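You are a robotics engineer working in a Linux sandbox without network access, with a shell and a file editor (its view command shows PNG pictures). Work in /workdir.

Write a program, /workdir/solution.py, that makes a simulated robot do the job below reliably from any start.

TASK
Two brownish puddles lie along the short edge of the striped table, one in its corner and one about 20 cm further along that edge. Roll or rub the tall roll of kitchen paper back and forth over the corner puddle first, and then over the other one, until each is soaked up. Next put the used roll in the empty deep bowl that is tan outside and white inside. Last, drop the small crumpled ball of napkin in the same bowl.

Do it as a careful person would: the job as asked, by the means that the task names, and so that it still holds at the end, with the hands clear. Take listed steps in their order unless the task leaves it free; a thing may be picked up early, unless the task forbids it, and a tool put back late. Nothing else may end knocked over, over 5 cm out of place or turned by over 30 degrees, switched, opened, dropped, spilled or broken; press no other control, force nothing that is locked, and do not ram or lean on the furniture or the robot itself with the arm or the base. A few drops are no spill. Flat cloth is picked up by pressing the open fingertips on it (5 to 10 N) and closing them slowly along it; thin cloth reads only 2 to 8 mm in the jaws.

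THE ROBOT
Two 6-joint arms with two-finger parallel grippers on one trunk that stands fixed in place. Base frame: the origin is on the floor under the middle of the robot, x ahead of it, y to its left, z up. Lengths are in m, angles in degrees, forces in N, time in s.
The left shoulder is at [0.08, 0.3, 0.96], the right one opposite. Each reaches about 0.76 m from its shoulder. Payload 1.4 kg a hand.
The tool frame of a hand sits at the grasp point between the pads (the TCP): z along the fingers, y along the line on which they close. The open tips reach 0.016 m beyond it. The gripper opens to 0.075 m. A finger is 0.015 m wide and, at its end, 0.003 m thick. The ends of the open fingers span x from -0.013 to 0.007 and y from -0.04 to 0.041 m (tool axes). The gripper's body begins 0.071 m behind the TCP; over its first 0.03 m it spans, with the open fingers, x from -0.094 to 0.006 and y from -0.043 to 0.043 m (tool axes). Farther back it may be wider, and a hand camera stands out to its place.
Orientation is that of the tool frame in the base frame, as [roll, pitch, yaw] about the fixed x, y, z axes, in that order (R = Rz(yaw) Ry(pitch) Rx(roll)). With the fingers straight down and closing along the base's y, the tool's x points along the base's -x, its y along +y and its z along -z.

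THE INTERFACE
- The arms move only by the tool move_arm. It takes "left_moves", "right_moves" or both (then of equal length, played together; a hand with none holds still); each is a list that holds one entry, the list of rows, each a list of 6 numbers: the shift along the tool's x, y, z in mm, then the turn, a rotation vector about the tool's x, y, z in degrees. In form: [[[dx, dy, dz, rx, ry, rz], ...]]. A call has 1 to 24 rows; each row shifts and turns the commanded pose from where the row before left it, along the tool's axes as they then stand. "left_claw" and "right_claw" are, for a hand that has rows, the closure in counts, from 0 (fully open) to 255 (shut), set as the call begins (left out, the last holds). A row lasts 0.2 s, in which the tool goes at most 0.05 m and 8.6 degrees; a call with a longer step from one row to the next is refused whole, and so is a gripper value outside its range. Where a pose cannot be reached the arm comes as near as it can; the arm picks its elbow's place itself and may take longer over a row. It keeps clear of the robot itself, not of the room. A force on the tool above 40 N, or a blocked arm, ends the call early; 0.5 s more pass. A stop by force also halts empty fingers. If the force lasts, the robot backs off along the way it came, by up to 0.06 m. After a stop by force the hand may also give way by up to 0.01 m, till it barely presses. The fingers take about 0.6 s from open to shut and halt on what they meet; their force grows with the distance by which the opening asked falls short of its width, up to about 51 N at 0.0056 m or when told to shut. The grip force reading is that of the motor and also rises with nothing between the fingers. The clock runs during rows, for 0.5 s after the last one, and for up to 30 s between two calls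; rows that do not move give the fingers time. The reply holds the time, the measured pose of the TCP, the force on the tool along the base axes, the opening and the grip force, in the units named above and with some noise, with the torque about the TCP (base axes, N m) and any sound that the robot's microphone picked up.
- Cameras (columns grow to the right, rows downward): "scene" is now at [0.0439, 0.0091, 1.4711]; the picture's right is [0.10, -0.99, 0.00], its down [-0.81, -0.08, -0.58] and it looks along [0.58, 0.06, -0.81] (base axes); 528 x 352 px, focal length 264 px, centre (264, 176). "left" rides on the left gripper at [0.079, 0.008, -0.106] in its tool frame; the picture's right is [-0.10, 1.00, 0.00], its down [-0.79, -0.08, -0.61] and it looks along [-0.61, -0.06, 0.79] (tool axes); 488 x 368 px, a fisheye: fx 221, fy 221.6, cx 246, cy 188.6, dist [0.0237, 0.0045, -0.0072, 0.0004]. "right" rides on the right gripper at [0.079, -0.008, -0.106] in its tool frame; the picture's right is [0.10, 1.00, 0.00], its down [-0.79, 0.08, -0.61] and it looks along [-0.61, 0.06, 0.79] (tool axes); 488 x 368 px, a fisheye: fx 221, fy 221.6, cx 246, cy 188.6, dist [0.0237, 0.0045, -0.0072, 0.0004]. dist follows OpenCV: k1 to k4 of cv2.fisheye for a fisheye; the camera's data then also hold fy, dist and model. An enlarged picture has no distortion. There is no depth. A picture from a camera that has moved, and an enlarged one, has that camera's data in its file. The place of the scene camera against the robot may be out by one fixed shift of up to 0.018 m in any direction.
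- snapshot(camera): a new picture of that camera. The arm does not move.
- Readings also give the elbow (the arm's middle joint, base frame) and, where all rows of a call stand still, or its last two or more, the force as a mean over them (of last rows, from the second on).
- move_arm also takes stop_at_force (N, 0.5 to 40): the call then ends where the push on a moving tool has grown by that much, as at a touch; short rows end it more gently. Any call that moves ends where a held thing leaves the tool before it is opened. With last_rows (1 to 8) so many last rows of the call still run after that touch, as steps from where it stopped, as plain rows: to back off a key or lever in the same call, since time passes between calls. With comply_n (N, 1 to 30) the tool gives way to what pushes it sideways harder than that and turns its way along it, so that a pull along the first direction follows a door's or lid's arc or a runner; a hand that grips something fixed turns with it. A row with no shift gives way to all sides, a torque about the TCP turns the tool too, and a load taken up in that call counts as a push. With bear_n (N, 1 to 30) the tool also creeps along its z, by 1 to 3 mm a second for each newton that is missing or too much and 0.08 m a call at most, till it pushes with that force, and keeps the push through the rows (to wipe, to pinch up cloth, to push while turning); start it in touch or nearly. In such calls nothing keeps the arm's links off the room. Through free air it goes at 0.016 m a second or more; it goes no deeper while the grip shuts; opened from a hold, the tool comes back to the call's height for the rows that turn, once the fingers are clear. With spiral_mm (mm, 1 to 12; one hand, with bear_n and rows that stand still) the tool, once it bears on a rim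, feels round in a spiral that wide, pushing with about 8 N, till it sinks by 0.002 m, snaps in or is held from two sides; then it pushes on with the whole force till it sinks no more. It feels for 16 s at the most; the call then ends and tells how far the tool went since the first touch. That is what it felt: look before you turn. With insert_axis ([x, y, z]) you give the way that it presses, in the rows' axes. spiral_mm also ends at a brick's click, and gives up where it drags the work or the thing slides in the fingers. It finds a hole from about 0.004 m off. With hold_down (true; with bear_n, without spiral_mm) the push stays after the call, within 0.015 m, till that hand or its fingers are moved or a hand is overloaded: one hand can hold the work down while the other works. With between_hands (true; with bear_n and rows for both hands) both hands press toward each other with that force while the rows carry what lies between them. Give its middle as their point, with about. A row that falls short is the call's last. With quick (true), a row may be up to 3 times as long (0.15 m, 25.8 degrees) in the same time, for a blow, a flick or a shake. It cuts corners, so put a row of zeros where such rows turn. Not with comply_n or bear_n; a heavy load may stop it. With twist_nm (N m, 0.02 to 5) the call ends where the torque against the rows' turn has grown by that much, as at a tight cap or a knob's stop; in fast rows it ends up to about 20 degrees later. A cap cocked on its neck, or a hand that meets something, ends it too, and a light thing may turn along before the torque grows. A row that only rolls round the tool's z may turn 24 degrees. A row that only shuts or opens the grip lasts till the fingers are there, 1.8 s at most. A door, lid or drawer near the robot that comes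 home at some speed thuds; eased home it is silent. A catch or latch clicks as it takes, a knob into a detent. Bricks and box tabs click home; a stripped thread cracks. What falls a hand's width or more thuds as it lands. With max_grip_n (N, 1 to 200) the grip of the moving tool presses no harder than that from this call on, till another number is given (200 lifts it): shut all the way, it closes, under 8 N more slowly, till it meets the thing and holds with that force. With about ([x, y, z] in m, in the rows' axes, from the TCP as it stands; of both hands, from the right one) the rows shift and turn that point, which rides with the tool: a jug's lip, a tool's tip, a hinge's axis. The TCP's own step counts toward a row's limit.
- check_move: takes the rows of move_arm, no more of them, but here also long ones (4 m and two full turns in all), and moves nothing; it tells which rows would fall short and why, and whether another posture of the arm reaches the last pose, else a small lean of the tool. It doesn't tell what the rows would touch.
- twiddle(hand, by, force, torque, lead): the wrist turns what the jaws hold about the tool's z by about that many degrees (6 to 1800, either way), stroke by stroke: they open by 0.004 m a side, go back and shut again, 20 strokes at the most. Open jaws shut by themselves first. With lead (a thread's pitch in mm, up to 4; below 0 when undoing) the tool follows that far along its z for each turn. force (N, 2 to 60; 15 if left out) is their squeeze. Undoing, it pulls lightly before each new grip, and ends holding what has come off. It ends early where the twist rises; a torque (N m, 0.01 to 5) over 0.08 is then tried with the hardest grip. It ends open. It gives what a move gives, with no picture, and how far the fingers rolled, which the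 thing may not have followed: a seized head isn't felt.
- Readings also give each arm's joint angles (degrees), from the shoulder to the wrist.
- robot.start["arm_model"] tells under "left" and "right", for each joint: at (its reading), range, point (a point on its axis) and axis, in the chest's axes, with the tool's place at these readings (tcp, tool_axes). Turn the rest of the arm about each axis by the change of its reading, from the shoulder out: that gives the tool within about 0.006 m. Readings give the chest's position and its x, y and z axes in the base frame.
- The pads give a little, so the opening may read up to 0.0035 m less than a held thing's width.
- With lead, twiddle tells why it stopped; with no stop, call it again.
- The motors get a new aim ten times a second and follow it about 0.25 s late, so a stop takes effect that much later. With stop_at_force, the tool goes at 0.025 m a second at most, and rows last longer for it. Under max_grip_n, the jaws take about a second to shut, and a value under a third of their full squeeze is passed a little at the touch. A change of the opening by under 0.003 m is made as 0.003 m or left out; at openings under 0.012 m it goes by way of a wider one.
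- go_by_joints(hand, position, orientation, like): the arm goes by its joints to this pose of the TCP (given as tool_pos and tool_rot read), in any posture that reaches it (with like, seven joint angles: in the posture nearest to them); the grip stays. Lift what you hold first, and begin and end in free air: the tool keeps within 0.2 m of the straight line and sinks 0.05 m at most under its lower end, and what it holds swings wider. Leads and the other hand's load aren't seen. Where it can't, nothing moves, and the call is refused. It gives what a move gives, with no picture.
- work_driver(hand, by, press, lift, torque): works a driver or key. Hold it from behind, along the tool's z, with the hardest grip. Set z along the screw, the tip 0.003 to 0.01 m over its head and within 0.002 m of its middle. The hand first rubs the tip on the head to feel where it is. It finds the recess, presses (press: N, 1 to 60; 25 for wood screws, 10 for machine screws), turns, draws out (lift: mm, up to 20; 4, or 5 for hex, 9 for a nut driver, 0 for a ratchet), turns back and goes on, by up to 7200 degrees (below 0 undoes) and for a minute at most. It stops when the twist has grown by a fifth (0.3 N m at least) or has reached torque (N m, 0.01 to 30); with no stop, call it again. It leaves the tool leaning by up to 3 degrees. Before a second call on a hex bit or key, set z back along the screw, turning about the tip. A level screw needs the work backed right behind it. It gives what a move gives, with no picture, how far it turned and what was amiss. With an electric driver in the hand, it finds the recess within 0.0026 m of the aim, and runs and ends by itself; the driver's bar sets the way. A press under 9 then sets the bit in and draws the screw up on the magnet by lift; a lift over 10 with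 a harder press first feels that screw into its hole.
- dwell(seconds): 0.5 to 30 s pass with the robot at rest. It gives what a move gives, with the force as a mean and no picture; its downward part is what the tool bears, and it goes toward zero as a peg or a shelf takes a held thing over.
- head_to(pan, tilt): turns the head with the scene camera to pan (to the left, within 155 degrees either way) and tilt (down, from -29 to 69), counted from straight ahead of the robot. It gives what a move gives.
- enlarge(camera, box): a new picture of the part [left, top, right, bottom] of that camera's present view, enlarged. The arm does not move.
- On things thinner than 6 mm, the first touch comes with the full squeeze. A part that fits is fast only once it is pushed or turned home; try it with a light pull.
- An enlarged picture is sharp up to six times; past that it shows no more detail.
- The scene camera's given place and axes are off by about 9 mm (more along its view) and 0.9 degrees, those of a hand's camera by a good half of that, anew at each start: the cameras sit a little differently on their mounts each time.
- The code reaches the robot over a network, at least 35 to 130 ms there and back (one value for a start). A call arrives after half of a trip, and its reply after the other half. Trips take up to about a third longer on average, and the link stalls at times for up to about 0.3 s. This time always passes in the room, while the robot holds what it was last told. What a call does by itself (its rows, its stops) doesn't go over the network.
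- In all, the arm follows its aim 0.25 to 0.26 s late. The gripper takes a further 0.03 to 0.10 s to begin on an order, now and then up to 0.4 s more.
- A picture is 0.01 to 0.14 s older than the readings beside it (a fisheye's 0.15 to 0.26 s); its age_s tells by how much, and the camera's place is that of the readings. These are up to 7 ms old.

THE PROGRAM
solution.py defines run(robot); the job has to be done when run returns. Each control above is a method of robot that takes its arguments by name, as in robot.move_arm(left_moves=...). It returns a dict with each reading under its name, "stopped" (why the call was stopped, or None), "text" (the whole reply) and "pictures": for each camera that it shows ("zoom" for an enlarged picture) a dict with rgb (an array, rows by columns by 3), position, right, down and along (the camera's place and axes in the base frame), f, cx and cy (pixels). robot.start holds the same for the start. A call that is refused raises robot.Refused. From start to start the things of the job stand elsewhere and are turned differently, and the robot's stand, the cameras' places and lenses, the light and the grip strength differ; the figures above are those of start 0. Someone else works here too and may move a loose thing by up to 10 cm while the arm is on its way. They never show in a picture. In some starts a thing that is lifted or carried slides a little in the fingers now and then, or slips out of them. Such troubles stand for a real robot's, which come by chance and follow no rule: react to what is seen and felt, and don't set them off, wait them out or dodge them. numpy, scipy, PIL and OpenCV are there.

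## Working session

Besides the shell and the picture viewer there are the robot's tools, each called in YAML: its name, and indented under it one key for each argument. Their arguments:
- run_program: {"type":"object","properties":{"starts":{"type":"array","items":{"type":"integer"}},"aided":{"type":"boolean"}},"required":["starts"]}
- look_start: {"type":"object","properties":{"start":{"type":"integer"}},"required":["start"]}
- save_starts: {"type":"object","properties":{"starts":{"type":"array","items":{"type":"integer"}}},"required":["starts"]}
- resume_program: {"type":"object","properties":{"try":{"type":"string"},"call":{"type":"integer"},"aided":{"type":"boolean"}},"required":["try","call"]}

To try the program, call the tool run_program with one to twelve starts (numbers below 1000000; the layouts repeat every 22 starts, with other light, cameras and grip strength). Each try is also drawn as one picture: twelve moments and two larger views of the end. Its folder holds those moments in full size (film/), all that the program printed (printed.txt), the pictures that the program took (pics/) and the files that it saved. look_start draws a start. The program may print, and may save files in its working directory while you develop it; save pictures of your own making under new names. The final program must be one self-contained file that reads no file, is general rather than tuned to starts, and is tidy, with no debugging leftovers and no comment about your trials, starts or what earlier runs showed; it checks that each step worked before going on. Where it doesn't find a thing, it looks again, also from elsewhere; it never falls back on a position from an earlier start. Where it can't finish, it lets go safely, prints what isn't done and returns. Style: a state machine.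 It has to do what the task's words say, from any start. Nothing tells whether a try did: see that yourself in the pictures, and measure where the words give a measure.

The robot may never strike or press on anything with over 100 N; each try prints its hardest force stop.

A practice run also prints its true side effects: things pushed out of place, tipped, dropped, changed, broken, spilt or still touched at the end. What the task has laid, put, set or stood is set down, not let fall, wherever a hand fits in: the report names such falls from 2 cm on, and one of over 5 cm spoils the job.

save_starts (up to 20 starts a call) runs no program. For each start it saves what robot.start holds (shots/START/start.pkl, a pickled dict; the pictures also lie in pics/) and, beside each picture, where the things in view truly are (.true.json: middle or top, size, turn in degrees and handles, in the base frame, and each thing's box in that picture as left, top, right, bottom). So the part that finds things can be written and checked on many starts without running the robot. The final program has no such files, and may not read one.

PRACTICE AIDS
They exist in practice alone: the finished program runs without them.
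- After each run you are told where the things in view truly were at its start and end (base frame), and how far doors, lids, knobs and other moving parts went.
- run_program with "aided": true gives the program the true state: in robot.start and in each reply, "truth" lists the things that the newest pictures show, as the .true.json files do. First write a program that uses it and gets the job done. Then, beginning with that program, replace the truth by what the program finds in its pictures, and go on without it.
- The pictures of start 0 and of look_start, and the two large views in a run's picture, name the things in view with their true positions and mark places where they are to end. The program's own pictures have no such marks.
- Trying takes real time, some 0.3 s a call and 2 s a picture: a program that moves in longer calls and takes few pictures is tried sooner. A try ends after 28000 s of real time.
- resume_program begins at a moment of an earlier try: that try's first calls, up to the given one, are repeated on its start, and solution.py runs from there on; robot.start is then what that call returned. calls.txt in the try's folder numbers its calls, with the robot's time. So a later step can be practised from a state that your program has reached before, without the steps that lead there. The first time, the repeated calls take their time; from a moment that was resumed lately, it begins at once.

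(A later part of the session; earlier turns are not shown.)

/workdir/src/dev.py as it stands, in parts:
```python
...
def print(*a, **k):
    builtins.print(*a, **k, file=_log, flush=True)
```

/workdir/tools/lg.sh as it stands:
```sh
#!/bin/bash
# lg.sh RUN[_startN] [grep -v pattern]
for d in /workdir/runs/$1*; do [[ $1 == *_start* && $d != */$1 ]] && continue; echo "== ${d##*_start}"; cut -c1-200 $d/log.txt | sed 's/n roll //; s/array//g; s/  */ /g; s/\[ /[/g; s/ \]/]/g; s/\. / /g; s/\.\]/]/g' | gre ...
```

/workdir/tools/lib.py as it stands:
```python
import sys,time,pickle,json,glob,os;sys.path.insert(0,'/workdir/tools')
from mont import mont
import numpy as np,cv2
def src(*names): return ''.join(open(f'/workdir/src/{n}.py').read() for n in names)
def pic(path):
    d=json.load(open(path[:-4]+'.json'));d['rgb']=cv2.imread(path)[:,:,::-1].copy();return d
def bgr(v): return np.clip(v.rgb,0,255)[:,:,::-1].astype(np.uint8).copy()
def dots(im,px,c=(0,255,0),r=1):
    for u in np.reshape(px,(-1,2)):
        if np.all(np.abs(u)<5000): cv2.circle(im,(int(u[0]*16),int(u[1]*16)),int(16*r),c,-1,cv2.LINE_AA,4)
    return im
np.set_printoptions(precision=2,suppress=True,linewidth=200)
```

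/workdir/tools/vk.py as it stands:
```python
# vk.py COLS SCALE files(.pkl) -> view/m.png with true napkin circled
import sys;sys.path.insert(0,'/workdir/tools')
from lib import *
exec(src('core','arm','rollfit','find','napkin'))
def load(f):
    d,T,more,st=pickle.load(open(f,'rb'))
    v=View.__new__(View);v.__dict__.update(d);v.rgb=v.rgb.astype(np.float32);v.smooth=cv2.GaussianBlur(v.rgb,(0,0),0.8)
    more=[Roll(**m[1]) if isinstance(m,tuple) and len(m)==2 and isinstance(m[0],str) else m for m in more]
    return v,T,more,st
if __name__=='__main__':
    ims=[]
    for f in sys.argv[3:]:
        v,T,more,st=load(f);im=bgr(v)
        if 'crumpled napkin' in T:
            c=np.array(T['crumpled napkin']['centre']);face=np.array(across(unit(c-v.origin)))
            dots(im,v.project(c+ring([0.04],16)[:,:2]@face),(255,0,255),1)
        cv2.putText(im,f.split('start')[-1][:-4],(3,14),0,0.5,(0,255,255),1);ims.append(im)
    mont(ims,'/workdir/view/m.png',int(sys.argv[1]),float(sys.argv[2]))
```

```bash
cd /workdir; tools/lg.sh 021_start12 'napkin[?!]|see bowl|standing|study|puddles'
```

```text
== 12
START 0
SURVEY 4
 bowl [0.596 -0.252 0.85] 0.87 err [6 -22]
 see roll [0.735 0.149 0.949] [0.003 0.007 1] 0.48 err [8 -15]
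CALIBRATE 5
 see roll [0.719 0.146 0.949] [0.002 0.006 1] 0.47 err [-8 -18]
 see roll [0.719 0.146 0.949] [-0.004 0.006 1] 0.46 err [-8 -18]
 shift [12.422 20.772 -12.155] cal -0.5 1.1
SURVEY 17
 bowl [0.594 -0.226 0.85] 0.89 err [4 4]
 see roll [0.731 0.167 0.949] [-0.005 0.006 1] 0.47 err [4 3]
TAKE_ROLL 18
 plan [0 0 1] [0.943 -0.186 -0.276] pitch 16 spare 0.019
 near [0.727 0.163 1.049] [-0.344 0.622 -0.004] 0.42
 near [0.723 0.164 1.047] [0.22 -0.185 -0.001] 0.52
 flap err (3, 162)
 sunk [6.7 -1.4 -2.3]
 true [0.727, 0.164, 0.949] tilt 0 in hand [83.6 0.9 19.4]
 hold [85.5 1.1 15.8] 0.0517
REGRIP 46
 see hold 0.4 0.31
 check hold -3 pitch 16 depth 17 False err [-0 3 -6]
SURVEY 61
 bowl [0.594 -0.225 0.85] 0.89 err [4 5]
 see roll [0.619 0.067 0.949] [-0.008 0.004 1] 0.51 err [4 4]
TAKE_ROLL 64
 plan [0 0 1] [0.816 -0.338 -0.469] pitch 28 spare 0.047
 near [0.618 0.061 1.049] [-0.277 0.531 -0.003] 0.31
 near [0.618 0.061 1.049] [-0.459 0.139 -0.002] 0.4
 flap err (37, 123)
 sunk [1.1 -1.2 0.9]
 true [0.615, 0.063, 0.949] tilt 0 in hand [82.6 1.9 38.4]
 hold [81.7 0.3 40.3] 0.0544
RUB 87
 check hold 0 pitch 29 depth 16 True err [4 3 -1]
 touched -0.0008 -0.0
CHECK_PUDDLE 111
 wet 0 0.91 []
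RUB 114
 check hold 1 pitch 29 depth 16 True err [4 -2 2]
 touched 0.0019 0.004
 ~ 126 IN HAND [84 -1 38] -> [87 -8 34] tilt 3 gap 0.0537
 ~ 130 IN HAND [87 -8 34] -> [295 -69 -29] tilt 177 gap 0.0
TROUBLE Lost() [0.563 -0.056 1.046] time_s: 130.0 left_tool_pos: [0.5634, -0.0556, 1.0436] left_tool_rot: [-177.2, 60.9, 148.6] left_ft_force: [-1.0, -1.1, 0.1] left_ft_torque: [0.0, 0.0
SURVEY 135
 bowl [0.594 -0.226 0.85] 0.89 err [4 4]
 roll in bowl [0.629 -0.218 0.959] [0.203 0.043 0.978] 0.6 err [335 -225]
 lying [0.822 -0.106 0.883] [1 0 0] 0.76 err [528 -113]
 see roll [0.802 -0.1 0.883] [0.994 0.027 0.109] 0.24 err [508 -107]
TAKE_ROLL 138
 plan [-1 -0.028 -0] [0.877 -0.375 -0.302] pitch 120 spare -0.005
 near [0.707 -0.101 0.89] [1.007 8.349 8.431] 0.22
 near [0.707 -0.103 0.891] [4.845 17.899 -2.756] 0.34
TROUBLE Blocked('out of reach') [0.703 -0.045 0.929] time_s: 156.2 left_tool_pos: [0.7038, -0.0442, 0.928] left_tool_rot: [-118.7, 25.1, -135.3] left_ft_force: [-2.9, 1.9, 1.8] left_ft_torque: [-0.0
SURVEY 160
 bowl [0.594 -0.226 0.85] 0.89 err [4 4]
 roll in bowl [0.629 -0.218 0.959] [0.203 0.043 0.978] 0.59 err [335 -225]
 lying [0.814 -0.106 0.883] [1 0 0] 0.76 err [520 -113]
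 see roll [0.795 -0.1 0.883] [0.996 0.022 0.089] 0.24 err [501 -107]
TAKE_ROLL 164
 plan [-1 -0.022 -0] [0.875 -0.38 -0.302] pitch 120 spare 0.002
 near [0.694 -0.1 0.887] [0.868 5.509 9.061] 0.22
 near [0.7 -0.102 0.897] [3.544 7.141 9.891] 0.27
TROUBLE Blocked('out of reach') [0.701 -0.054 0.931] time_s: 180.5 left_tool_pos: [0.7017, -0.053, 0.9295] left_tool_rot: [-118.7, 25.0, -133.4] left_ft_force: [-2.1, 1.2, 1.4] left_ft_torque: [-0.0
SURVEY 185
 bowl [0.594 -0.226 0.85] 0.89 err [4 4]
 roll in bowl [0.629 -0.218 0.959] [0.203 0.043 0.978] 0.6 err [334 -225]
 lying [0.813 -0.106 0.883] [1 0 0] 0.77 err [518 -113]
 see roll [0.791 -0.1 0.883] [1 0.006 0.018] 0.24 err [496 -107]
TAKE_ROLL 189
 plan [-1 -0.006 -0] [0.868 -0.39 -0.306] pitch 120 spare 0.005
 near [0.69 -0.099 0.888] [0.903 5.184 8.909] 0.18
SURVEY 200
 bowl [0.594 -0.226 0.85] 0.88 err [4 4]
 roll in bowl [0.629 -0.218 0.959] [0.203 0.043 0.978] 0.6 err [334 -225]
 lying [0.814 -0.106 0.883] [1 0 0] 0.76 err [519 -113]
 see roll [0.802 -0.1 0.883] [0.995 0.024 0.095] 0.23 err [507 -107]
TAKE_ROLL 205
 plan [-1 -0.024 -0] [0.876 -0.377 -0.302] pitch 120 spare -0.005
 near [0.702 -0.1 0.889] [0.892 7.894 7.823] 0.24
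 near [0.701 -0.095 0.891] [3.724 15.686 -3.472] 0.36
TROUBLE Blocked('out of reach') [0.704 -0.05 0.929] time_s: 220.5 left_tool_pos: [0.7052, -0.0489, 0.9279] left_tool_rot: [-117.7, 25.6, -134.6] left_ft_force: [-4.6, 3.2, 1.4] left_ft_torque: [-0.
SURVEY 225
 bowl [0.594 -0.226 0.85] 0.89 err [4 4]
 roll in bowl [0.629 -0.218 0.959] [0.203 0.043 0.978] 0.58 err [334 -225]
 lying [0.818 -0.106 0.883] [1 0 0] 0.76 err [523 -113]
 see roll [0.802 -0.1 0.883] [0.994 0.026 0.103] 0.25 err [507 -107]
TAKE_ROLL 229
 plan [-1 -0.026 -0] [0.876 -0.376 -0.302] pitch 120 spare -0.005
 near [0.704 -0.101 0.889] [0.926 7.928 8.143] 0.21
 near [0.707 -0.105 0.892] [-0.255 -2.226 -0.342] 0.18
TROUBLE Blocked('out of reach') [0.702 -0.05 0.929] time_s: 246.9 left_tool_pos: [0.7034, -0.0495, 0.9279] left_tool_rot: [-117.9, 25.3, -135.1] left_ft_force: [-1.3, 2.5, 2.0] left_ft_torque: [-0.
SURVEY 251
 bowl [0.594 -0.226 0.85] 0.88 err [4 4]
 roll in bowl [0.629 -0.218 0.959] [0.203 0.043 0.978] 0.59 err [333 -225]
 lying [0.819 -0.106 0.883] [1 0 0] 0.76 err [523 -113]
 see roll [0.802 -0.1 0.883] [0.998 0.016 0.061] 0.23 err [506 -107]
TAKE_ROLL 255
 plan [-1 -0.016 -0] [0.872 -0.382 -0.305] pitch 120 spare -0.005
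 near [0.705 -0.092 0.881] [1.231 3.084 11.648] 0.18
SURVEY 267
 bowl [0.594 -0.226 0.85] 0.89 err [4 4]
 roll in bowl [0.629 -0.218 0.959] [0.203 0.043 0.978] 0.59 err [333 -225]
 lying [0.819 -0.106 0.883] [1 0 0] 0.76 err [523 -113]
 see roll [0.802 -0.1 0.883] [0.994 0.027 0.109] 0.24 err [506 -107]
TAKE_ROLL 272
 plan [-1 -0.027 -0] [0.877 -0.375 -0.302] pitch 120 spare -0.005
 near [0.706 -0.101 0.888] [0.961 8.041 8.335] 0.22
 near [0.707 -0.104 0.891] [-0.35 -2.115 -1.09] 0.22
TROUBLE Blocked('out of reach') [0.701 -0.052 0.927] time_s: 286.7 left_tool_pos: [0.7022, -0.0508, 0.9257] left_tool_rot: [-118.3, 25.2, -135.4] left_ft_force: [-4.8, 2.9, 1.7] left_ft_torque: [-0.
SURVEY 291
 bowl [0.594 -0.226 0.85] 0.89 err [4 4]
 roll in bowl [0.629 -0.218 0.959] [0.203 0.043 0.978] 0.59 err [333 -225]
 lying [0.819 -0.106 0.883] [1 0 0] 0.76 err [523 -113]
 see roll [0.803 -0.1 0.883] [0.996 0.023 0.084] 0.25 err [507 -107]
TAKE_ROLL 295
 plan [-1 -0.023 -0] [0.875 -0.378 -0.303] pitch 120 spare -0.006
 near [0.709 -0.101 0.888] [0.913 7.765 8.005] 0.21
 near [0.713 -0.107 0.89] [-0.275 -2.527 -0.333] 0.22
TROUBLE Blocked('out of reach') [0.701 -0.05 0.927] time_s: 313.3 left_tool_pos: [0.7025, -0.0488, 0.9258] left_tool_rot: [-118.7, 25.5, -135.2] left_ft_force: [-4.4, 1.8, 0.9] left_ft_torque: [-0.
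SURVEY 318
 bowl [0.594 -0.226 0.85] 0.89 err [4 4]
 roll in bowl [0.629 -0.218 0.959] [0.203 0.043 0.978] 0.59 err [332 -225]
 lying [0.814 -0.106 0.883] [1 0 0] 0.76 err [517 -113]
 see roll [0.791 -0.1 0.883] [1 0.011 0.028] 0.24 err [494 -107]
TAKE_ROLL 322
 plan [-1 -0.011 -0] [0.87 -0.387 -0.304] pitch 120 spare 0.005
 near [0.696 -0.097 0.888] [1.179 5.441 10.532] 0.22
 near [0.7 -0.1 0.896] [4.58 19.41 -4.088] 0.42
TROUBLE Blocked('out of reach') [0.698 -0.046 0.93] time_s: 336.6 left_tool_pos: [0.6988, -0.0457, 0.9287] left_tool_rot: [-120.6, 24.1, -134.5] left_ft_force: [-4.2, 3.4, 1.7] left_ft_torque: [-0.
SURVEY 341
 bowl [0.594 -0.226 0.85] 0.89 err [4 4]
 roll in bowl [0.629 -0.218 0.959] [0.203 0.043 0.978] 0.6 err [332 -225]
 lying [0.814 -0.106 0.883] [1 0 0] 0.76 err [517 -113]
 see roll [0.791 -0.1 0.883] [1 0.009 0.027] 0.24 err [494 -107]
TAKE_ROLL 345
 plan [-1 -0.009 -0] [0.87 -0.388 -0.305] pitch 120 spare 0.005
 near [0.687 -0.1 0.889] [0.966 5.227 9.372] 0.19
 near [0.689 -0.107 0.894] [-0.428 -1.634 -2.172] 0.25
TROUBLE Blocked('out of reach') [0.691 -0.066 0.924] time_s: 363.5 left_tool_pos: [0.6918, -0.0654, 0.9227] left_tool_rot: [-120.3, 24.8, -134.8] left_ft_force: [-3.0, 2.5, 1.4] left_ft_torque: [-0.
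SURVEY 368
 bowl [0.594 -0.226 0.85] 0.88 err [4 4]
 roll in bowl [0.629 -0.218 0.959] [0.203 0.043 0.978] 0.59 err [332 -224]
 lying [0.814 -0.106 0.883] [1 0 0] 0.76 err [517 -112]
 see roll [0.802 -0.1 0.883] [0.995 0.024 0.094] 0.25 err [505 -106]
TAKE_ROLL 372
 plan [-1 -0.024 -0] [0.875 -0.377 -0.303] pitch 120 spare -0.005
 near [0.707 -0.1 0.892] [0.906 7.781 7.997] 0.25
 near [0.707 -0.098 0.894] [4.482 17.206 -2.106] 0.4
TROUBLE Blocked('out of reach') [0.704 -0.044 0.929] time_s: 390.0 left_tool_pos: [0.7051, -0.0437, 0.9281] left_tool_rot: [-118.5, 25.3, -134.9] left_ft_force: [-3.7, 1.8, 1.9] left_ft_torque: [-0.
SURVEY 394
 bowl [0.594 -0.226 0.85] 0.89 err [4 4]
 roll in bowl [0.629 -0.218 0.959] [0.203 0.043 0.978] 0.59 err [331 -224]
 lying [0.819 -0.106 0.883] [1 0 0] 0.76 err [521 -112]
 see roll [0.797 -0.1 0.883] [0.992 0.028 0.123] 0.25 err [499 -106]
TAKE_ROLL 398
 plan [-1 -0.029 -0] [0.877 -0.375 -0.3] pitch 120 spare 0.0
 near [0.7 -0.101 0.887] [1.101 6.365 10.263] 0.24
 near [0.705 -0.104 0.89] [4.448 9.203 10.138] 0.21
TROUBLE Blocked('out of reach') [0.7 -0.048 0.926] time_s: 417.5 left_tool_pos: [0.7007, -0.0468, 0.9249] left_tool_rot: [-119.7, 23.6, -134.6] left_ft_force: [-3.1, 2.6, 0.8] left_ft_torque: [-0.
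SURVEY 422
 bowl [0.594 -0.226 0.85] 0.89 err [4 4]
 roll in bowl [0.629 -0.218 0.959] [0.203 0.043 0.978] 0.59 err [331 -224]
 lying [0.819 -0.106 0.883] [1 0 0] 0.76 err [521 -112]
 see roll [0.791 -0.1 0.883] [1 0.008 0.025] 0.24 err [493 -106]
TAKE_ROLL 426
 plan [-1 -0.008 -0] [0.869 -0.389 -0.305] pitch 120 spare 0.005
 near [0.694 -0.096 0.888] [1.147 5.655 10.158] 0.22
 near [0.698 -0.102 0.897] [4.267 7.935 10.351] 0.25
TROUBLE Blocked('out of reach') [0.7 -0.045 0.927] time_s: 443.8 left_tool_pos: [0.7014, -0.0445, 0.926] left_tool_rot: [-120.3, 24.8, -134.2] left_ft_force: [-4.4, 2.5, 0.3] left_ft_torque: [-0.0
SURVEY 448
 bowl [0.594 -0.226 0.85] 0.89 err [4 4]
 roll in bowl [0.629 -0.218 0.959] [0.203 0.043 0.978] 0.59 err [330 -224]
 lying [0.819 -0.106 0.883] [1 0 0] 0.76 err [520 -112]
 see roll [0.802 -0.1 0.883] [0.995 0.025 0.101] 0.24 err [503 -106]
TAKE_ROLL 452
 plan [-1 -0.026 -0] [0.876 -0.376 -0.302] pitch 120 spare -0.005
 near [0.708 -0.1 0.89] [0.977 7.981 8.402] 0.23
 near [0.707 -0.105 0.893] [-0.304 -2.117 -0.716] 0.21
TROUBLE Blocked('out of reach') [0.7 -0.05 0.925] time_s: 469.0 left_tool_pos: [0.7009, -0.0497, 0.9237] left_tool_rot: [-118.9, 24.8, -135.7] left_ft_force: [-4.3, 2.3, 2.0] left_ft_torque: [0.0
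SURVEY 473
 bowl [0.594 -0.226 0.85] 0.89 err [4 4]
 roll in bowl [0.629 -0.218 0.959] [0.203 0.043 0.978] 0.59 err [330 -224]
 lying [0.819 -0.106 0.883] [1 0 0] 0.77 err [520 -112]
 see roll [0.801 -0.1 0.883] [0.995 0.022 0.096] 0.24 err [502 -106]
TAKE_ROLL 477
 plan [-1 -0.022 -0] [0.875 -0.379 -0.303] pitch 120 spare -0.004
 near [0.71 -0.101 0.89] [1.02 7.906 8.555] 0.25
 near [0.71 -0.104 0.892] [0.16 0.119 0.917] 0.2
TROUBLE Blocked('out of reach') [0.703 -0.047 0.931] time_s: 497.1 left_tool_pos: [0.7039, -0.046, 0.9295] left_tool_rot: [-118.0, 25.2, -135.6] left_ft_force: [-2.4, 2.0, 1.9] left_ft_torque: [-0.0
SURVEY 501
 bowl [0.594 -0.226 0.85] 0.89 err [4 4]
 roll in bowl [0.629 -0.218 0.959] [0.203 0.043 0.978] 0.6 err [330 -224]
 lying [0.819 -0.106 0.883] [1 0 0] 0.76 err [520 -112]
 see roll [0.802 -0.1 0.883] [0.995 0.027 0.1] 0.24 err [503 -106]
TAKE_ROLL 506
 plan [-1 -0.027 -0] [0.876 -0.375 -0.302] pitch 120 spare -0.005
 near [0.707 -0.1 0.887] [1.072 6.26 10.077] 0.24
 near [0.705 -0.102 0.893] [4.272 8.682 10.129] 0.26
TROUBLE Blocked('out of reach') [0.702 -0.044 0.929] time_s: 523.9 left_tool_pos: [0.7028, -0.0437, 0.9275] left_tool_rot: [-119.6, 24.2, -133.9] left_ft_force: [-0.5, 0.4, 0.9] left_ft_torque: [0.0
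SURVEY 528
 bowl [0.594 -0.226 0.85] 0.89 err [4 4]
 roll in bowl [0.629 -0.218 0.959] [0.203 0.043 0.978] 0.6 err [329 -224]
 lying [0.814 -0.106 0.883] [1 0 0] 0.76 err [514 -112]
 see roll [0.791 -0.1 0.883] [1 0.009 0.027] 0.24 err [491 -106]
TAKE_ROLL 532
 plan [-1 -0.009 -0] [0.869 -0.389 -0.305] pitch 120 spare 0.005
 near [0.695 -0.094 0.889] [0.707 9.485 -0.401] 0.21
 near [0.701 -0.087 0.892] [0.521 2.82 1.109] 0.19
 sunk [-2.7 -0.8 0.4]
 true [0.3, 0.006, 0.06] tilt 106 in hand [630.5 674.5 -93.6]
SURVEY 571
 bowl [0.594 -0.226 0.85] 0.89 err [4 4]
 roll in bowl [0.629 -0.218 0.959] [0.203 0.043 0.978] 0.6 err [329 -224]
 lying [0.819 -0.106 0.883] [1 0 0] 0.76 err [519 -112]
 see roll [0.802 -0.1 0.883] [0.995 0.025 0.097] 0.25 err [502 -106]
TAKE_ROLL 576
 plan [-1 -0.025 -0] [0.876 -0.377 -0.302] pitch 120 spare -0.005
 near [0.709 -0.101 0.889] [0.919 7.798 8.11] 0.24
 near [0.711 -0.104 0.892] [-0.273 -1.806 -0.732] 0.23
TROUBLE Blocked('out of reach') [0.702 -0.049 0.929] time_s: 592.5 left_tool_pos: [0.7036, -0.0479, 0.9273] left_tool_rot: [-118.3, 25.5, -134.9] left_ft_force: [1.3, -0.7, 0.5] left_ft_torque: [0.0
SURVEY 597
 bowl [0.594 -0.226 0.85] 0.89 err [4 4]
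 roll in bowl [0.629 -0.218 0.959] [0.203 0.043 0.978] 0.59 err [328 -224]
 lying [0.819 -0.106 0.883] [1 0 0] 0.76 err [518 -112]
 see roll [0.803 -0.1 0.883] [0.997 0.022 0.073] 0.24 err [502 -106]
TAKE_ROLL 601
 plan [-1 -0.022 -0] [0.874 -0.379 -0.303] pitch 120 spare -0.005
 near [0.706 -0.1 0.888] [0.944 8.09 7.862] 0.21
 near [0.712 -0.095 0.891] [2.92 13.207 -2.56] 0.36
TROUBLE Blocked('out of reach') [0.702 -0.045 0.926] time_s: 617.2 left_tool_pos: [0.7036, -0.0438, 0.9248] left_tool_rot: [-118.7, 25.2, -135.8] left_ft_force: [0.4, 0.2, 1.1] left_ft_torque: [0.02
SURVEY 622
 bowl [0.594 -0.226 0.85] 0.89 err [4 4]
 roll in bowl [0.629 -0.218 0.959] [0.203 0.043 0.978] 0.6 err [328 -224]
 lying [0.823 -0.106 0.883] [1 0 0] 0.76 err [522 -112]
 see roll [0.801 -0.1 0.883] [0.994 0.027 0.105] 0.24 err [500 -106]
TAKE_ROLL 626
 plan [-1 -0.027 -0] [0.876 -0.375 -0.302] pitch 120 spare -0.004
 near [0.707 -0.102 0.889] [0.984 8.033 8.489] 0.23
 near [0.71 -0.105 0.893] [-0.368 -2.459 -1.009] 0.23
TROUBLE Blocked('out of reach') [0.701 -0.05 0.926] time_s: 644.8 left_tool_pos: [0.7025, -0.0491, 0.9246] left_tool_rot: [-118.6, 25.0, -135.0] left_ft_force: [-3.4, 2.3, 1.3] left_ft_torque: [0.0
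SURVEY 649
 bowl [0.594 -0.226 0.85] 0.88 err [4 4]
 roll in bowl [0.629 -0.218 0.959] [0.203 0.043 0.978] 0.59 err [328 -224]
 lying [0.819 -0.106 0.883] [1 0 0] 0.76 err [518 -112]
 see roll [0.795 -0.1 0.883] [0.995 0.024 0.095] 0.24 err [494 -106]
TAKE_ROLL 653
 plan [-1 -0.024 -0] [0.875 -0.378 -0.301] pitch 120 spare 0.002
 near [0.701 -0.104 0.881] [0.378 6.388 -4.447] 0.17
SURVEY 662
 bowl [0.594 -0.226 0.85] 0.89 err [4 4]
 roll in bowl [0.629 -0.218 0.959] [0.203 0.043 0.978] 0.59 err [327 -224]
 lying [0.819 -0.106 0.883] [1 0 0] 0.77 err [517 -112]
 see roll [0.801 -0.1 0.883] [0.993 0.027 0.115] 0.25 err [499 -106]
TAKE_ROLL 667
 plan [-1 -0.027 -0] [0.877 -0.375 -0.302] pitch 120 spare -0.004
 near [0.705 -0.101 0.89] [0.895 7.814 8.062] 0.24
 near [0.708 -0.105 0.892] [0.124 -0.45 1.126] 0.2
TROUBLE Blocked('out of reach') [0.703 -0.051 0.93] time_s: 686.0 left_tool_pos: [0.704, -0.05, 0.9288] left_tool_rot: [-117.8, 25.5, -134.4] left_ft_force: [-2.8, 1.7, 2.1] left_ft_torque: [0.03, 
SURVEY 690
 bowl [0.594 -0.226 0.85] 0.89 err [4 4]
 roll in bowl [0.629 -0.218 0.959] [0.203 0.043 0.978] 0.58 err [327 -224]
 lying [0.819 -0.106 0.883] [1 0 0] 0.76 err [517 -112]
 see roll [0.801 -0.1 0.883] [0.995 0.021 0.093] 0.24 err [499 -106]
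TAKE_ROLL 694
Not done: the second puddle is not soaked up
Not done: the roll is not in the bowl
Not done: the napkin is not in the bowl
```

```bash
cd /workdir; ls runs/021_start12 | head -30; ls runs/021_start12/film; sed -n 1,140p runs/021_start12/calls.txt | cut -c1-170 | awk 'NR>=85 && NR<=135'
```

```text
calls.txt
film
film.png
log.txt
pics
printed.txt
solution.py
v001_survey.pkl
v002_roll.pkl
v003_roll.pkl
v004_study.pkl
v005_study.pkl
v006_roll.pkl
v007_survey.pkl
v008_roll.pkl
v009_nap.pkl
v010_napz.pkl
v011_near.pkl
v012_near.pkl
v013_side.pkl
v014_hold.pkl
v015_survey.pkl
v016_roll.pkl
v017_nap.pkl
v018_napz.pkl
v019_near.pkl
v020_near.pkl
v021_hold.pkl
v022_bowl.pkl
v023_wet.pkl
00_0s.png
01_36s.png
02_59s.png
03_92s.png
04_126s.png
05_174s.png
06_225s.png
07_311s.png
08_386s.png
09_532s.png
10_622s.png
11_698s.png
85 89.2 s move_arm
86 89.3 s snapshot
87 90.5 s move_arm
88 91.3 s move_arm
89 92.2 s move_arm
90 93.0 s move_arm
91 93.8 s move_arm
92 94.6 s move_arm
93 95.4 s move_arm
94 100.5 s move_arm
95 104.8 s move_arm
96 109.7 s move_arm
97 111.4 s move_arm
98 111.5 s enlarge
99 113.8 s move_arm
100 113.9 s enlarge
101 114.7 s move_arm
102 115.5 s move_arm
103 115.6 s snapshot
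104 116.8 s move_arm
105 117.6 s move_arm
106 118.4 s move_arm
107 119.2 s move_arm
108 120.0 s move_arm
109 120.8 s move_arm
110 125.8 s move_arm
111 130.0 s move_arm
112 130.8 s go_by_joints
113 132.8 s move_arm
114 134.8 s move_arm
115 138.5 s move_arm
116 138.7 s enlarge
117 138.8 s enlarge
118 139.1 s enlarge
119 139.4 s enlarge
120 140.1 s enlarge
121 145.8 s move_arm
122 146.8 s move_arm
123 147.6 s move_arm
124 148.4 s move_arm
125 149.2 s move_arm
126 150.0 s move_arm
127 150.1 s snapshot
128 152.0 s move_arm
129 152.8 s move_arm
130 153.6 s move_arm
131 154.4 s move_arm
132 154.5 s snapshot
133 156.2 s move_arm
134 157.0 s go_by_joints
135 158.5 s move_arm
```

```bash
cd /workdir; tools/lg.sh 021_start105 'napkin[?!]|see bowl|standing|study|puddles|bowl \[|see roll|near|roll in bowl'
```

```text
== 105
START 0
SURVEY 3
CALIBRATE 5
 shift [2.557 -4.995 -2.291] cal 7.5 -4.7
SURVEY 18
TAKE_ROLL 20
 plan [0 0 1] [0.873 -0.442 -0.208] pitch 12 spare 0.014
 flap err (-21, 8)
 sunk [-0.7 0 -4.7]
 true [0.709, -0.011, 0.949] tilt 0 in hand [84 -2.4 14.5]
 hold [81 0.7 20.7] 0.0521
REGRIP 44
 ~ 46 IN HAND [85 -4 15] -> [80 -6 20] tilt 2 gap 0.0521
 see hold 0.0 0.22
 check hold -1 pitch 15 depth 22 False err [6 3 -2]
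SURVEY 57
TAKE_ROLL 60
 plan [0 0 1] [0.798 -0.379 -0.469] pitch 28 spare 0.075
 flap err (2, -30)
 sunk [3.6 -1.9 -2.9]
 true [0.598, 0.061, 0.949] tilt 0 in hand [80.9 -3.1 31.6]
 hold [78.6 0.8 35.5] 0.0521
RUB 83
 check hold 1 pitch 29 depth 22 True err [6 1 -1]
 touched -0.0021 -0.004
CHECK_PUDDLE 108
 wet 0 1.0 []
RUB 111
 check hold 4 pitch 29 depth 26 True err [9 -3 1]
 touched 0.001 -0.0
 ~ 124 IN HAND [80 -2 29] -> [79 -6 24] tilt 1 gap 0.0518
CHECK_PUDDLE 135
 ~ 137 IN HAND [79 -6 24] -> [75 -3 23] tilt 1 gap 0.0515
 wet 0 1.0 []
RAKE 137
 see hold -1.5 0.18
 check hold 3 pitch 29 depth 29 True err [8 -3 -1]
 rake [20 0.06 -15 0.055 0.011 0.054]
 check hold 4 pitch 29 depth 33 False err [12 -4 7]
REGRIP 146
 see hold -3.8 0.14
 ~ 150 IN HAND [75 -3 23] -> [75 -7 25] tilt 4 gap 0.0512
 check hold 0 pitch 29 depth 32 False err [11 -3 3]
SURVEY 158
TAKE_ROLL 161
 plan [0 0 1] [0.797 -0.381 -0.469] pitch 28 spare 0.078
 flap err (3, -68)
 sunk [3.6 -2 0.8]
 true [0.593, 0.062, 0.949] tilt 0 in hand [84.7 -2.2 32.6]
 hold [82.5 1.5 36.2] 0.0498
RAKE 186
 see hold 0.6 0.12
 check hold -1 pitch 28 depth 16 True err [6 1 -1]
 rake [20 0.06 0 0.04 0.011 0.054]
 ~ 194 IN HAND [85 -2 31] -> [93 -5 29] tilt 22 gap 0.0498
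 check hold -1 pitch 28 depth 14 True err [11 -0 2]
 ~ 198 IN HAND [93 -5 29] -> [87 -5 29] tilt 26 gap 0.0498
TROUBLE Blocked('stopped in row 1 (left hand): the arm was blocked; the commanded pose is now the measured one') [0.67 -0.114 1.061] time_s: 198.4 left_tool_pos: [0.645, -0.1179, 1.0999] left_tool_
RAKE 201
 ~ 205 IN HAND [87 -5 29] -> [93 -5 29] tilt 6 gap 0.0495
 see hold 5.4 0.15
 check hold -2 pitch 28 depth 12 True err [11 -7 1]
 rake [20 0.06 0 0.041 0.011 0.054]
 ~ 211 IN HAND [93 -5 29] -> [98 -6 24] tilt 16 gap 0.0495
 check hold 0 pitch 28 depth 11 True err [17 -4 9]
 ~ 219 napkin moved [692 -106 870] -> [680 -77 872] tilt 23 gap 0.0495
 ~ 221 napkin moved [680 -77 872] -> [670 -51 872] tilt 71 gap 0.0495
 ~ 222 napkin moved [670 -51 872] -> [668 -38 869] tilt 94 gap 0.0495
TROUBLE Blocked('stopped in row 1 (left hand): the arm was blocked; the commanded pose is now the measured one') [0.653 -0.075 1.053] time_s: 223.2 left_tool_pos: [0.6329, -0.0822, 1.091] left_tool_
RAKE 226
 ~ 229 IN HAND [98 -6 24] -> [94 -4 29] tilt 6 gap 0.0495
 see hold 5.9 0.14
 check hold 1 pitch 28 depth 12 True err [12 -7 2]
 rake [0 0.035 0 0.075 0.011 0.033]
 ~ 234 IN HAND [94 -4 29] -> [101 -5 25] tilt 9 gap 0.0495
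 check hold -1 pitch 28 depth 10 False err [18 -4 7]
REGRIP 235
 ~ 238 IN HAND [101 -5 25] -> [100 -9 30] tilt 6 gap 0.0495
 see hold 5.1 0.15
 check hold -1 pitch 23 depth 9 False err [11 1 1]
 ~ 240 IN HAND [100 -9 30] -> [94 -7 30] tilt 1 gap 0.0495
SURVEY 249
TAKE_ROLL 253
 plan [0 0 1] [0.805 -0.364 -0.469] pitch 28 spare 0.081
 flap err (2, -109)
 sunk [4.3 -1.6 -1.7]
 true [0.595, 0.073, 0.949] tilt 0 in hand [82.3 -4.1 30.3]
 hold [81.2 -0.1 34] 0.0498
RAKE 276
 see hold 1.1 0.26
 check hold -1 pitch 28 depth 18 True err [5 1 -2]
 rake [0 0.035 0 0.065 0.011 0.033]
 check hold 0 pitch 28 depth 18 True err [9 -0 2]
 ~ 288 IN HAND [82 -3 29] -> [87 -5 28] tilt 16 gap 0.0498
 ~ 291 napkin moved [668 -38 869] -> [655 -32 870] tilt 97 gap 0.0498
 ~ 293 napkin moved [655 -32 870] -> [630 -18 869] tilt 92 gap 0.0498
 ~ 295 IN HAND [87 -5 28] -> [91 -8 27] tilt 8 gap 0.0498
RAKE 298
 ~ 301 IN HAND [91 -8 27] -> [89 -5 32] tilt 3 gap 0.0495
 see hold 2.4 0.25
 check hold -4 pitch 28 depth 13 True err [7 -2 -0]
STOW_ROLL 302
 ~ 307 IN HAND [89 -5 32] -> [101 -7 21] tilt 18 gap 0.0495
 check hold -3 pitch 28 depth 10 False err [17 -9 11]
REGRIP 308
 see hold 8.4 0.25
 check hold -4 pitch 19 depth 5 False err [8 2 0]
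SURVEY 322
TAKE_ROLL 326
 plan [0 0 1] [0.814 -0.342 -0.469] pitch 28 spare 0.092
 flap err (1, -154)
 sunk [3.9 -2.4 -1.4]
 true [0.59, 0.093, 0.949] tilt 0 in hand [82.3 -1 30.5]
 hold [82.2 1.9 34.1] 0.0498
STOW_ROLL 351
 ~ 356 IN HAND [83 -2 30] -> [92 -7 33] tilt 23 gap 0.0495
 check hold -9 pitch 27 depth 9 False err [10 1 1]
REGRIP 357
 see hold -0.2 0.2
 check hold 3 pitch 27 depth 11 True err [9 3 1]
SURVEY 372
TAKE_ROLL 375
 plan [0 0 1] [0.812 -0.346 -0.469] pitch 28 spare 0.096
 flap err (1, 163)
 sunk [-0.9 0.4 0.4]
 true [0.584, 0.093, 0.949] tilt 0 in hand [81.5 -0.8 35.9]
 hold [79.2 1.2 41.2] 0.0518
STOW_ROLL 402
 check hold -1 pitch 28 depth 16 True err [9 0 2]
 stow [12 8 -14 17 0]
 ~ 409 IN HAND [82 -2 37] -> [85 -6 36] tilt 21 gap 0.0518
 off [2 -1 -29 6 -6 -26]
 off [-2 -1 -5 -7 5 -7]
 off [-1 1 -8 -0 1 -8]
 off [1 -3 -3 0 -1 -3]
 off [-3 3 -20 0 -1 -18]
 in bowl True 0.009 err [10 -1 5]
SURVEY 420
TAKE_NAPKIN 425
 pinch 0.019 [0.625 -0.014 0.872] [0.639 -0.38 -0.669]
 true napkin [0.621, -0.014, 0.869] tilt 92 in hand [6.4 3.6 -3.2]
DROP_NAPKIN 449
 drop plan [0.036 0.021 0.051 0]
 ~ 453 napkin IN HAND [4 2 -7] -> [-0 -0 -5] tilt 125 gap 0.0267
 drop [0.031 0.054 0.231]
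 true napkin [0.569, -0.173, 1.081] tilt 125 in hand [-0 -0.3 -4.9]
 crinkled 0.06933648884296417 nap at [0.008 0.053 0.023]
 lookout [0.523 0.084 1.11] [0.491 -0.526 -0.695] 422 110 68
```

View /workdir/runs/021_start12/film/04_126s.png

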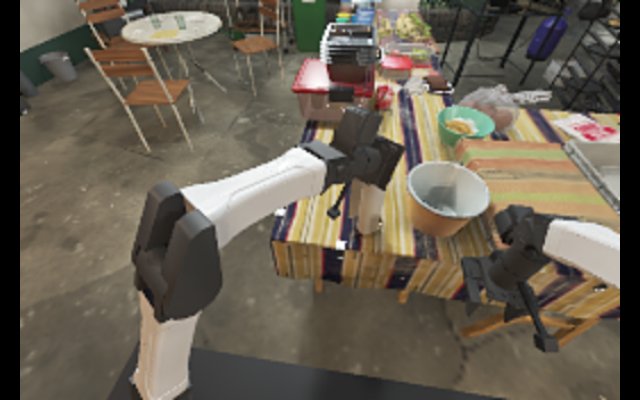

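```bash
cd /workdir; tools/lg.sh 021_start17 'napkin[?!]|see bowl|standing|study|puddles|bowl \[|see roll|near|roll in bowl|off \['; cat src/exp9.py
```

```text
== 17
START 0
SURVEY 3
CALIBRATE 5
 shift [-12.508 -7.827 -9.561] cal 7.5 -5.4
SURVEY 18
TAKE_ROLL 20
 plan [0 0 1] [0.872 -0.443 -0.208] pitch 12 spare 0.016
 flap err (-21, 8)
 sunk [1.8 -1.4 -1.3]
 true [0.709, -0.011, 0.949] tilt 0 in hand [87.5 -2.1 9.9]
 hold [86.9 0.6 14.3] 0.0522
REGRIP 40
 ~ 42 IN HAND [90 -3 11] -> [85 -6 16] tilt 2 gap 0.052
 see hold -0.0 0.29
 check hold 0 pitch 13 depth 19 False err [5 4 -2]
SURVEY 53
TAKE_ROLL 57
 plan [0 0 1] [0.788 -0.398 -0.469] pitch 28 spare 0.074
 flap err (3, -31)
 sunk [6.6 -3.5 -2.6]
 true [0.596, 0.051, 0.949] tilt 0 in hand [81.5 -4.7 29.2]
 hold [82.5 -0.2 30.7] 0.0524
RUB 84
 check hold -1 pitch 27 depth 18 True err [2 3 -3]
 touched -0.0037 -0.004
CHECK_PUDDLE 109
 wet 0 1.0 []
RUB 111
 check hold 0 pitch 27 depth 18 True err [5 0 -1]
 touched -0.0016 -0.004
CHECK_PUDDLE 136
 wet 38 1.0 [([-38., 29])]
RUB 138
 check hold 4 pitch 27 depth 22 True err [3 -1 -2]
 ~ 148 IN HAND [81 -4 29] -> [80 -1 24] tilt 2 gap 0.0519
 touched -0.0016 -0.004
CHECK_PUDDLE 153
 wet 30 1.0 [([-37., 30])]
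RUB 155
 check hold 1 pitch 27 depth 23 True err [4 -2 -1]
 touched -0.0023 -0.008
CHECK_PUDDLE 171
 wet 0 1.0 []
RAKE 173
 see hold 0.2 0.17
 check hold 0 pitch 27 depth 23 True err [4 -1 -3]
 rake [20 0.06 -15 0.055 0.011 0.054]
 ~ 180 IN HAND [80 -1 24] -> [85 -4 20] tilt 24 gap 0.0519
 check hold 1 pitch 27 depth 24 True err [8 -4 4]
 ~ 190 napkin moved [692 -106 870] -> [682 -92 870] tilt 0 gap 0.0519
 ~ 191 napkin moved [682 -92 870] -> [671 -79 870] tilt 0 gap 0.0519
 ~ 192 napkin moved [671 -79 870] -> [658 -64 870] tilt 0 gap 0.0519
RAKE 194
 ~ 197 IN HAND [85 -4 20] -> [80 -2 26] tilt 1 gap 0.0519
 see hold 0.4 0.16
 check hold 0 pitch 27 depth 23 True err [4 -2 -2]
 rake [0 0.06 0 0.066 0.011 0.038]
 ~ 203 IN HAND [80 -2 26] -> [81 -3 16] tilt 18 gap 0.0514
 check hold 9 pitch 27 depth 32 False err [10 -3 5]
REGRIP 204
 ~ 206 IN HAND [81 -3 16] -> [75 -5 22] tilt 2 gap 0.0514
 see hold -2.5 0.18
 check hold 0 pitch 27 depth 32 False err [7 -2 1]
SURVEY 216
TAKE_ROLL 219
 plan [0 0 1] [0.791 -0.393 -0.469] pitch 28 spare 0.078
 flap err (2, -67)
 sunk [4.6 -2.6 0.2]
 true [0.593, 0.057, 0.949] tilt 0 in hand [84.1 -3.3 30]
 hold [83.6 2 34.2] 0.0496
RAKE 245
 see hold -1.6 0.11
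 check hold -2 pitch 27 depth 15 True err [5 2 -3]
 rake [0 0.06 -30 0.045 0.011 0.038]
 ~ 252 IN HAND [84 -3 31] -> [113 -9 29] tilt 23 gap 0.0496
 ~ 253 IN HAND [113 -9 29] -> [94 -7 30] tilt 24 gap 0.0496
 check hold -5 pitch 27 depth 10 False err [12 -2 4]
REGRIP 253
 see hold 0.8 0.18
 check hold 0 pitch 27 depth 10 False err [9 -2 2]
 ~ 260 IN HAND [94 -7 30] -> [95 -4 34] tilt 2 gap 0.0496
SURVEY 265
TAKE_ROLL 268
 plan [0 0 1] [0.795 -0.385 -0.469] pitch 28 spare 0.08
 flap err (4, -109)
 sunk [1.9 0.6 1.4]
 true [0.593, 0.063, 0.949] tilt 0 in hand [83.9 -1.6 31.6]
 hold [81.3 -2.3 38.6] 0.0498
RAKE 292
 see hold 0.1 0.24
 check hold 2 pitch 28 depth 19 True err [5 -3 0]
 rake [0 0.06 -15 0.052 0.011 0.038]
 ~ 299 IN HAND [84 -4 30] -> [94 -8 30] tilt 16 gap 0.0498
 ~ 300 IN HAND [94 -8 30] -> [86 -7 30] tilt 18 gap 0.0498
 check hold 0 pitch 28 depth 18 True err [10 -4 4]
TROUBLE Blocked('stopped in row 1 (left hand): the arm was blocked; the commanded pose is now the measured one') [0.682 -0.061 1.064] time_s: 303.0 left_tool_pos: [0.6611, -0.0662, 1.1013] left_tool
 ~ 306 IN HAND [86 -7 30] -> [94 -9 30] tilt 16 gap 0.0496
RAKE 306
 ~ 309 IN HAND [94 -9 30] -> [90 -4 33] tilt 3 gap 0.0496
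 see hold 2.1 0.23
 check hold -4 pitch 28 depth 14 True err [6 -7 0]
 rake [0 0.06 -15 0.051 0.011 0.037]
 ~ 314 IN HAND [90 -4 33] -> [103 -6 25] tilt 13 gap 0.0496
 ~ 315 IN HAND [103 -6 25] -> [96 -6 26] tilt 15 gap 0.0496
 check hold 0 pitch 28 depth 14 True err [13 -10 9]
 ~ 319 IN HAND [96 -6 26] -> [103 -5 19] tilt 14 gap 0.0496
 ~ 323 napkin moved [658 -64 870] -> [616 -37 870] tilt 0 gap 0.0496
 ~ 324 napkin moved [616 -37 870] -> [601 -30 870] tilt 0 gap 0.0496
 ~ 325 napkin moved [601 -30 870] -> [583 -24 870] tilt 0 gap 0.0496
RAKE 327
 ~ 330 IN HAND [103 -5 19] -> [98 -4 24] tilt 9 gap 0.0496
 see hold 7.8 0.22
 check hold -6 pitch 20 depth 8 False err [5 -6 -0]
REGRIP 331
 ~ 333 IN HAND [98 -4 24] -> [118 -10 24] tilt 3 gap 0.0496
 see hold 1.4 0.22
 ~ 334 IN HAND [118 -10 24] -> [101 -5 22] tilt 2 gap 0.0496
 check hold 1 pitch 20 depth 9 False err [7 -8 3]
SURVEY 342
TAKE_ROLL 346
 plan [0 0 1] [0.819 -0.33 -0.469] pitch 28 spare 0.065
 flap err (0, -154)
 sunk [-0.6 0.5 0.5]
 true [0.626, 0.091, 0.949] tilt 0 in hand [81.8 0.8 33.7]
 hold [78.7 0 43.2] 0.0499
RAKE 369
 see hold -0.3 0.23
 check hold 2 pitch 30 depth 19 True err [7 -3 0]
STOW_ROLL 373
 ~ 378 IN HAND [83 -3 34] -> [82 -7 38] tilt 28 gap 0.0499
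 check hold -3 pitch 30 depth 15 True err [9 1 1]
 stow [12 16 0 15 0]
 ~ 384 IN HAND [82 -7 38] -> [92 -9 37] tilt 12 gap 0.0498
 in bowl True 0.009 err [13 -2 5]
SURVEY 391
TAKE_NAPKIN 395
 pinch 0.015 [0.573 -0.023 0.872] [0.486 -0.33 -0.809]
 true napkin [0.573, -0.023, 0.87] tilt 0 in hand [1.5 1.1 -3.3]
 ~ 413 napkin moved [583 -24 870] -> [571 -25 871] tilt 3 gap 0.0301
DROP_NAPKIN 415
 drop plan [0.029 0.018 0.047 0]
 drop [-0.059 -0.017 0.231]
 true napkin [0.481, -0.247, 1.082] tilt 51 in hand [-0.8 -6.4 -4.8]
 crinkled 0.1398930549621582 nap at [-0.061 0.014 0.021]
 lookout [0.519 0.076 1.11] [0.481 -0.535 -0.695] 401 122 76
def run(robot):
    arm = Arm(robot, 'left')
    arm.move([0.36, 0.3, 1.05], tool_frame(0, 55)); show('a', arm)
    arm.move([0.4, 0.5, 1.15], tool_frame(30, 20)); show('b', arm)
    r = robot.move_arm(left_moves=[[[0, 0, 40, 0, 0, 0]]*10+[[0, 0, -40, 0, 0, 0]]*10]); arm.read(r); show('out+back', arm); print([l for l in r['text'].split('\n') if 'short' in l])
    def resync():
        p, a = arm.reading
        r = robot.go_by_joints(hand='left', position=p.tolist(), orientation=Rotation.from_matrix(a).as_euler('xyz', degrees=True).tolist(), like=arm.reply['left_joint angles'])
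        arm.command = p, a; arm.read(r); show('resync', arm); print(r['text'][:200])
    resync()
    arm.move([0.4, 0.5, 1.15], tool_frame(30, 20)); show('b', arm)
    r = robot.move_arm(left_moves=[[[0, 0, 40, 0, 0, 0]]*10]); arm.read(r); show('out', arm); print([l for l in r['text'].split('\n') if 'short' in l])
    r = robot.move_arm(left_moves=[[[0, 0, -40, 0, 0, 0]]*10]); arm.read(r); show('back', arm); print([l for l in r['text'].split('\n') if 'short' in l])
    resync()
    arm.move([0.4, 0.5, 1.15], tool_frame(30, 20)); show('b', arm)
    s = robot.snapshot(camera='left')['pictures']['left']
    z = robot.enlarge(camera='left', box=[60, 20, 182, 112])['pictures']['zoom']
    for p in (s, z): print({k: (v if k != 'rgb' else np.shape(v)) for k, v in p.items()})
```

```bash
cd /workdir; python3 - <<'E'
import sys; sys.path.insert(0,'tools')
from vk import *
v,T,more,st=load('runs/021_start12/v024_hold.pkl')
for k,t in T.items(): print(k,t)
E
cat tools/build.sh; cat /tmp/ed.py; ls tools; grep -h "hold \[" -B3 runs/02[01]*/log.txt | grep -E "flap err|hold \[" | head -40
```

```text
kitchen roll {'name': 'kitchen roll', 'centre': [0.536, -0.024, 0.994], 'size': [0.068, 0.068, 0.198], 'yaw': 136.0, 'tilt': 1, 'foot_top_z': [0.894, 1.094]}
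enamel bowl {'name': 'enamel bowl', 'centre': [0.59, -0.23, 0.915], 'size': [0.2, 0.195, 0.13], 'yaw': -90.0, 'tilt': 0, 'foot_top_z': [0.85, 0.98]}
crumpled napkin {'name': 'crumpled napkin', 'centre': [0.752, -0.033, 0.87], 'size': [0.05, 0.04, 0.04], 'yaw': 48.0, 'tilt': 0, 'foot_top_z': [0.85, 0.89]}
dough crate {'name': 'dough crate', 'centre': [0.675, -0.495, 0.896], 'size': [0.276, 0.366, 0.092], 'yaw': -86.0, 'tilt': 0, 'foot_top_z': [0.85, 0.942]}
dough crate lid {'name': 'dough crate lid', 'centre': [0.675, -0.495, 0.945], 'size': [0.29, 0.38, 0.006], 'yaw': -86.0, 'tilt': 0, 'foot_top_z': [0.942, 0.948]}
striped cloth {'name': 'striped cloth', 'centre': [0.678, -0.49, 0.946], 'corners': [[0.893, -0.639, 0.928], [0.866, -0.324, 0.925], [0.447, -0.337, 0.933], [0.483, -0.67, 0.925]], 'top_z': 0.951, 'own_corners': [[0.447, -0.337, 0.933], [0.483, -0.67, 0.925], [0.893, -0.639, 0.928], [0.864, -0.323, 0.908]], 'lies_open': 0.92}
red storage box latch {'name': 'red storage box latch', 'centre': [1.023, 0.087, 0.996], 'handles': [[1.017, 0.087, 1.007]], 'moves': 'turns', 'axis': [0.0, -1.0, 0.0], 'pivot': [1.023, 0.087, 0.962], 'now': -0.0, 'shut_open': [0.0, 80.0]}
red storage box lid {'name': 'red storage box lid', 'centre': [1.172, 0.122, 0.992], 'handles': [[1.024, 0.022, 0.992]], 'moves': 'turns', 'axis': [0.0, 1.0, 0.0], 'pivot': [1.32, 0.122, 0.98], 'now': -0.0, 'shut_open': [0.0, 110.0]}
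steel pan {'name': 'steel pan', 'centre': [1.175, 0.072, 1.092], 'size': [0.175, 0.215, 0.085], 'yaw': -90.0, 'tilt': 0, 'foot_top_z': [1.049, 1.134]}
#!/bin/bash
cd /workdir/src; cat "$@" > /workdir/solution.py; python3 -m py_compile /workdir/solution.py
def sub(path, old, new, count=1):
    s=open(path).read(); assert old in s, (path, old[:60]); open(path,'w').write(s.replace(old,new,count))
def cut(path, start, end, new=''):
    s=open(path).read(); i=s.index(start); j=s.index(end,i) if end else len(s); open(path,'w').write(s[:i]+new+s[j:])
b.sh
build.sh
fingers.py
kin.py
lg.sh
lib.py
mont.py
p1.py
p2.py
p3.py
p4.py
p5.py
p6.py
p7.py
sheet.py
t1.py
t10.py
t2.py
t3.py
t4.py
t5.py
t6.py
t7.py
t8.py
t9.py
vk.py
  hold [92.7  0.6 10. ] 0.0494
  hold [76.2  1.3 48.3] 0.0498
  hold [ 88.7  -0.2 -13.8] 0.0532
  hold [75.3  0.6 51.6] 0.0529
  hold [85.5  1.5 19.1] 0.0515
  hold [75.7 -0.4 50.7] 0.0499
  hold [82.4  1.5 31.6] 0.0535
  hold [73.7  0.5 52.4] 0.0535
  hold [81.1  0.8 32.5] 0.0522
  hold [82.3  0.2 33. ] 0.0525
  hold [84.6  1.2 29.4] 0.0501
  hold [82.8  0.3 22.6] 0.0525
  hold [73.9  1.3 52. ] 0.0505
  hold [78.5  1.3 26. ] 0.052
  hold [72.5  0.  49.5] 0.0507
  hold [86.   1.2 18.7] 0.052
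  hold [73.7 -0.5 49.4] 0.0503
  hold [ 85.    1.2 -11.7] 0.0524
  hold [71.6 -0.6 51.8] 0.0524
  hold [72.3 -0.4 47.7] 0.0522
  flap err (1, -178)
  hold [83.8  0.6 35.7] 0.0529
  flap err (-21, 8)
  hold [81.   0.7 20.7] 0.0521
  flap err (2, -30)
  hold [78.6  0.8 35.5] 0.0521
  flap err (3, -68)
  hold [82.5  1.5 36.2] 0.0498
  flap err (2, -109)
  hold [81.2 -0.1 34. ] 0.0498
  flap err (1, -154)
  hold [82.2  1.9 34.1] 0.0498
  flap err (1, 163)
  hold [79.2  1.2 41.2] 0.0518
  flap err (3, 162)
  hold [85.5  1.1 15.8] 0.0517
  flap err (37, 123)
  hold [81.7  0.3 40.3] 0.0544
  flap err (-21, 8)
  hold [86.9  0.6 14.3] 0.0522
```

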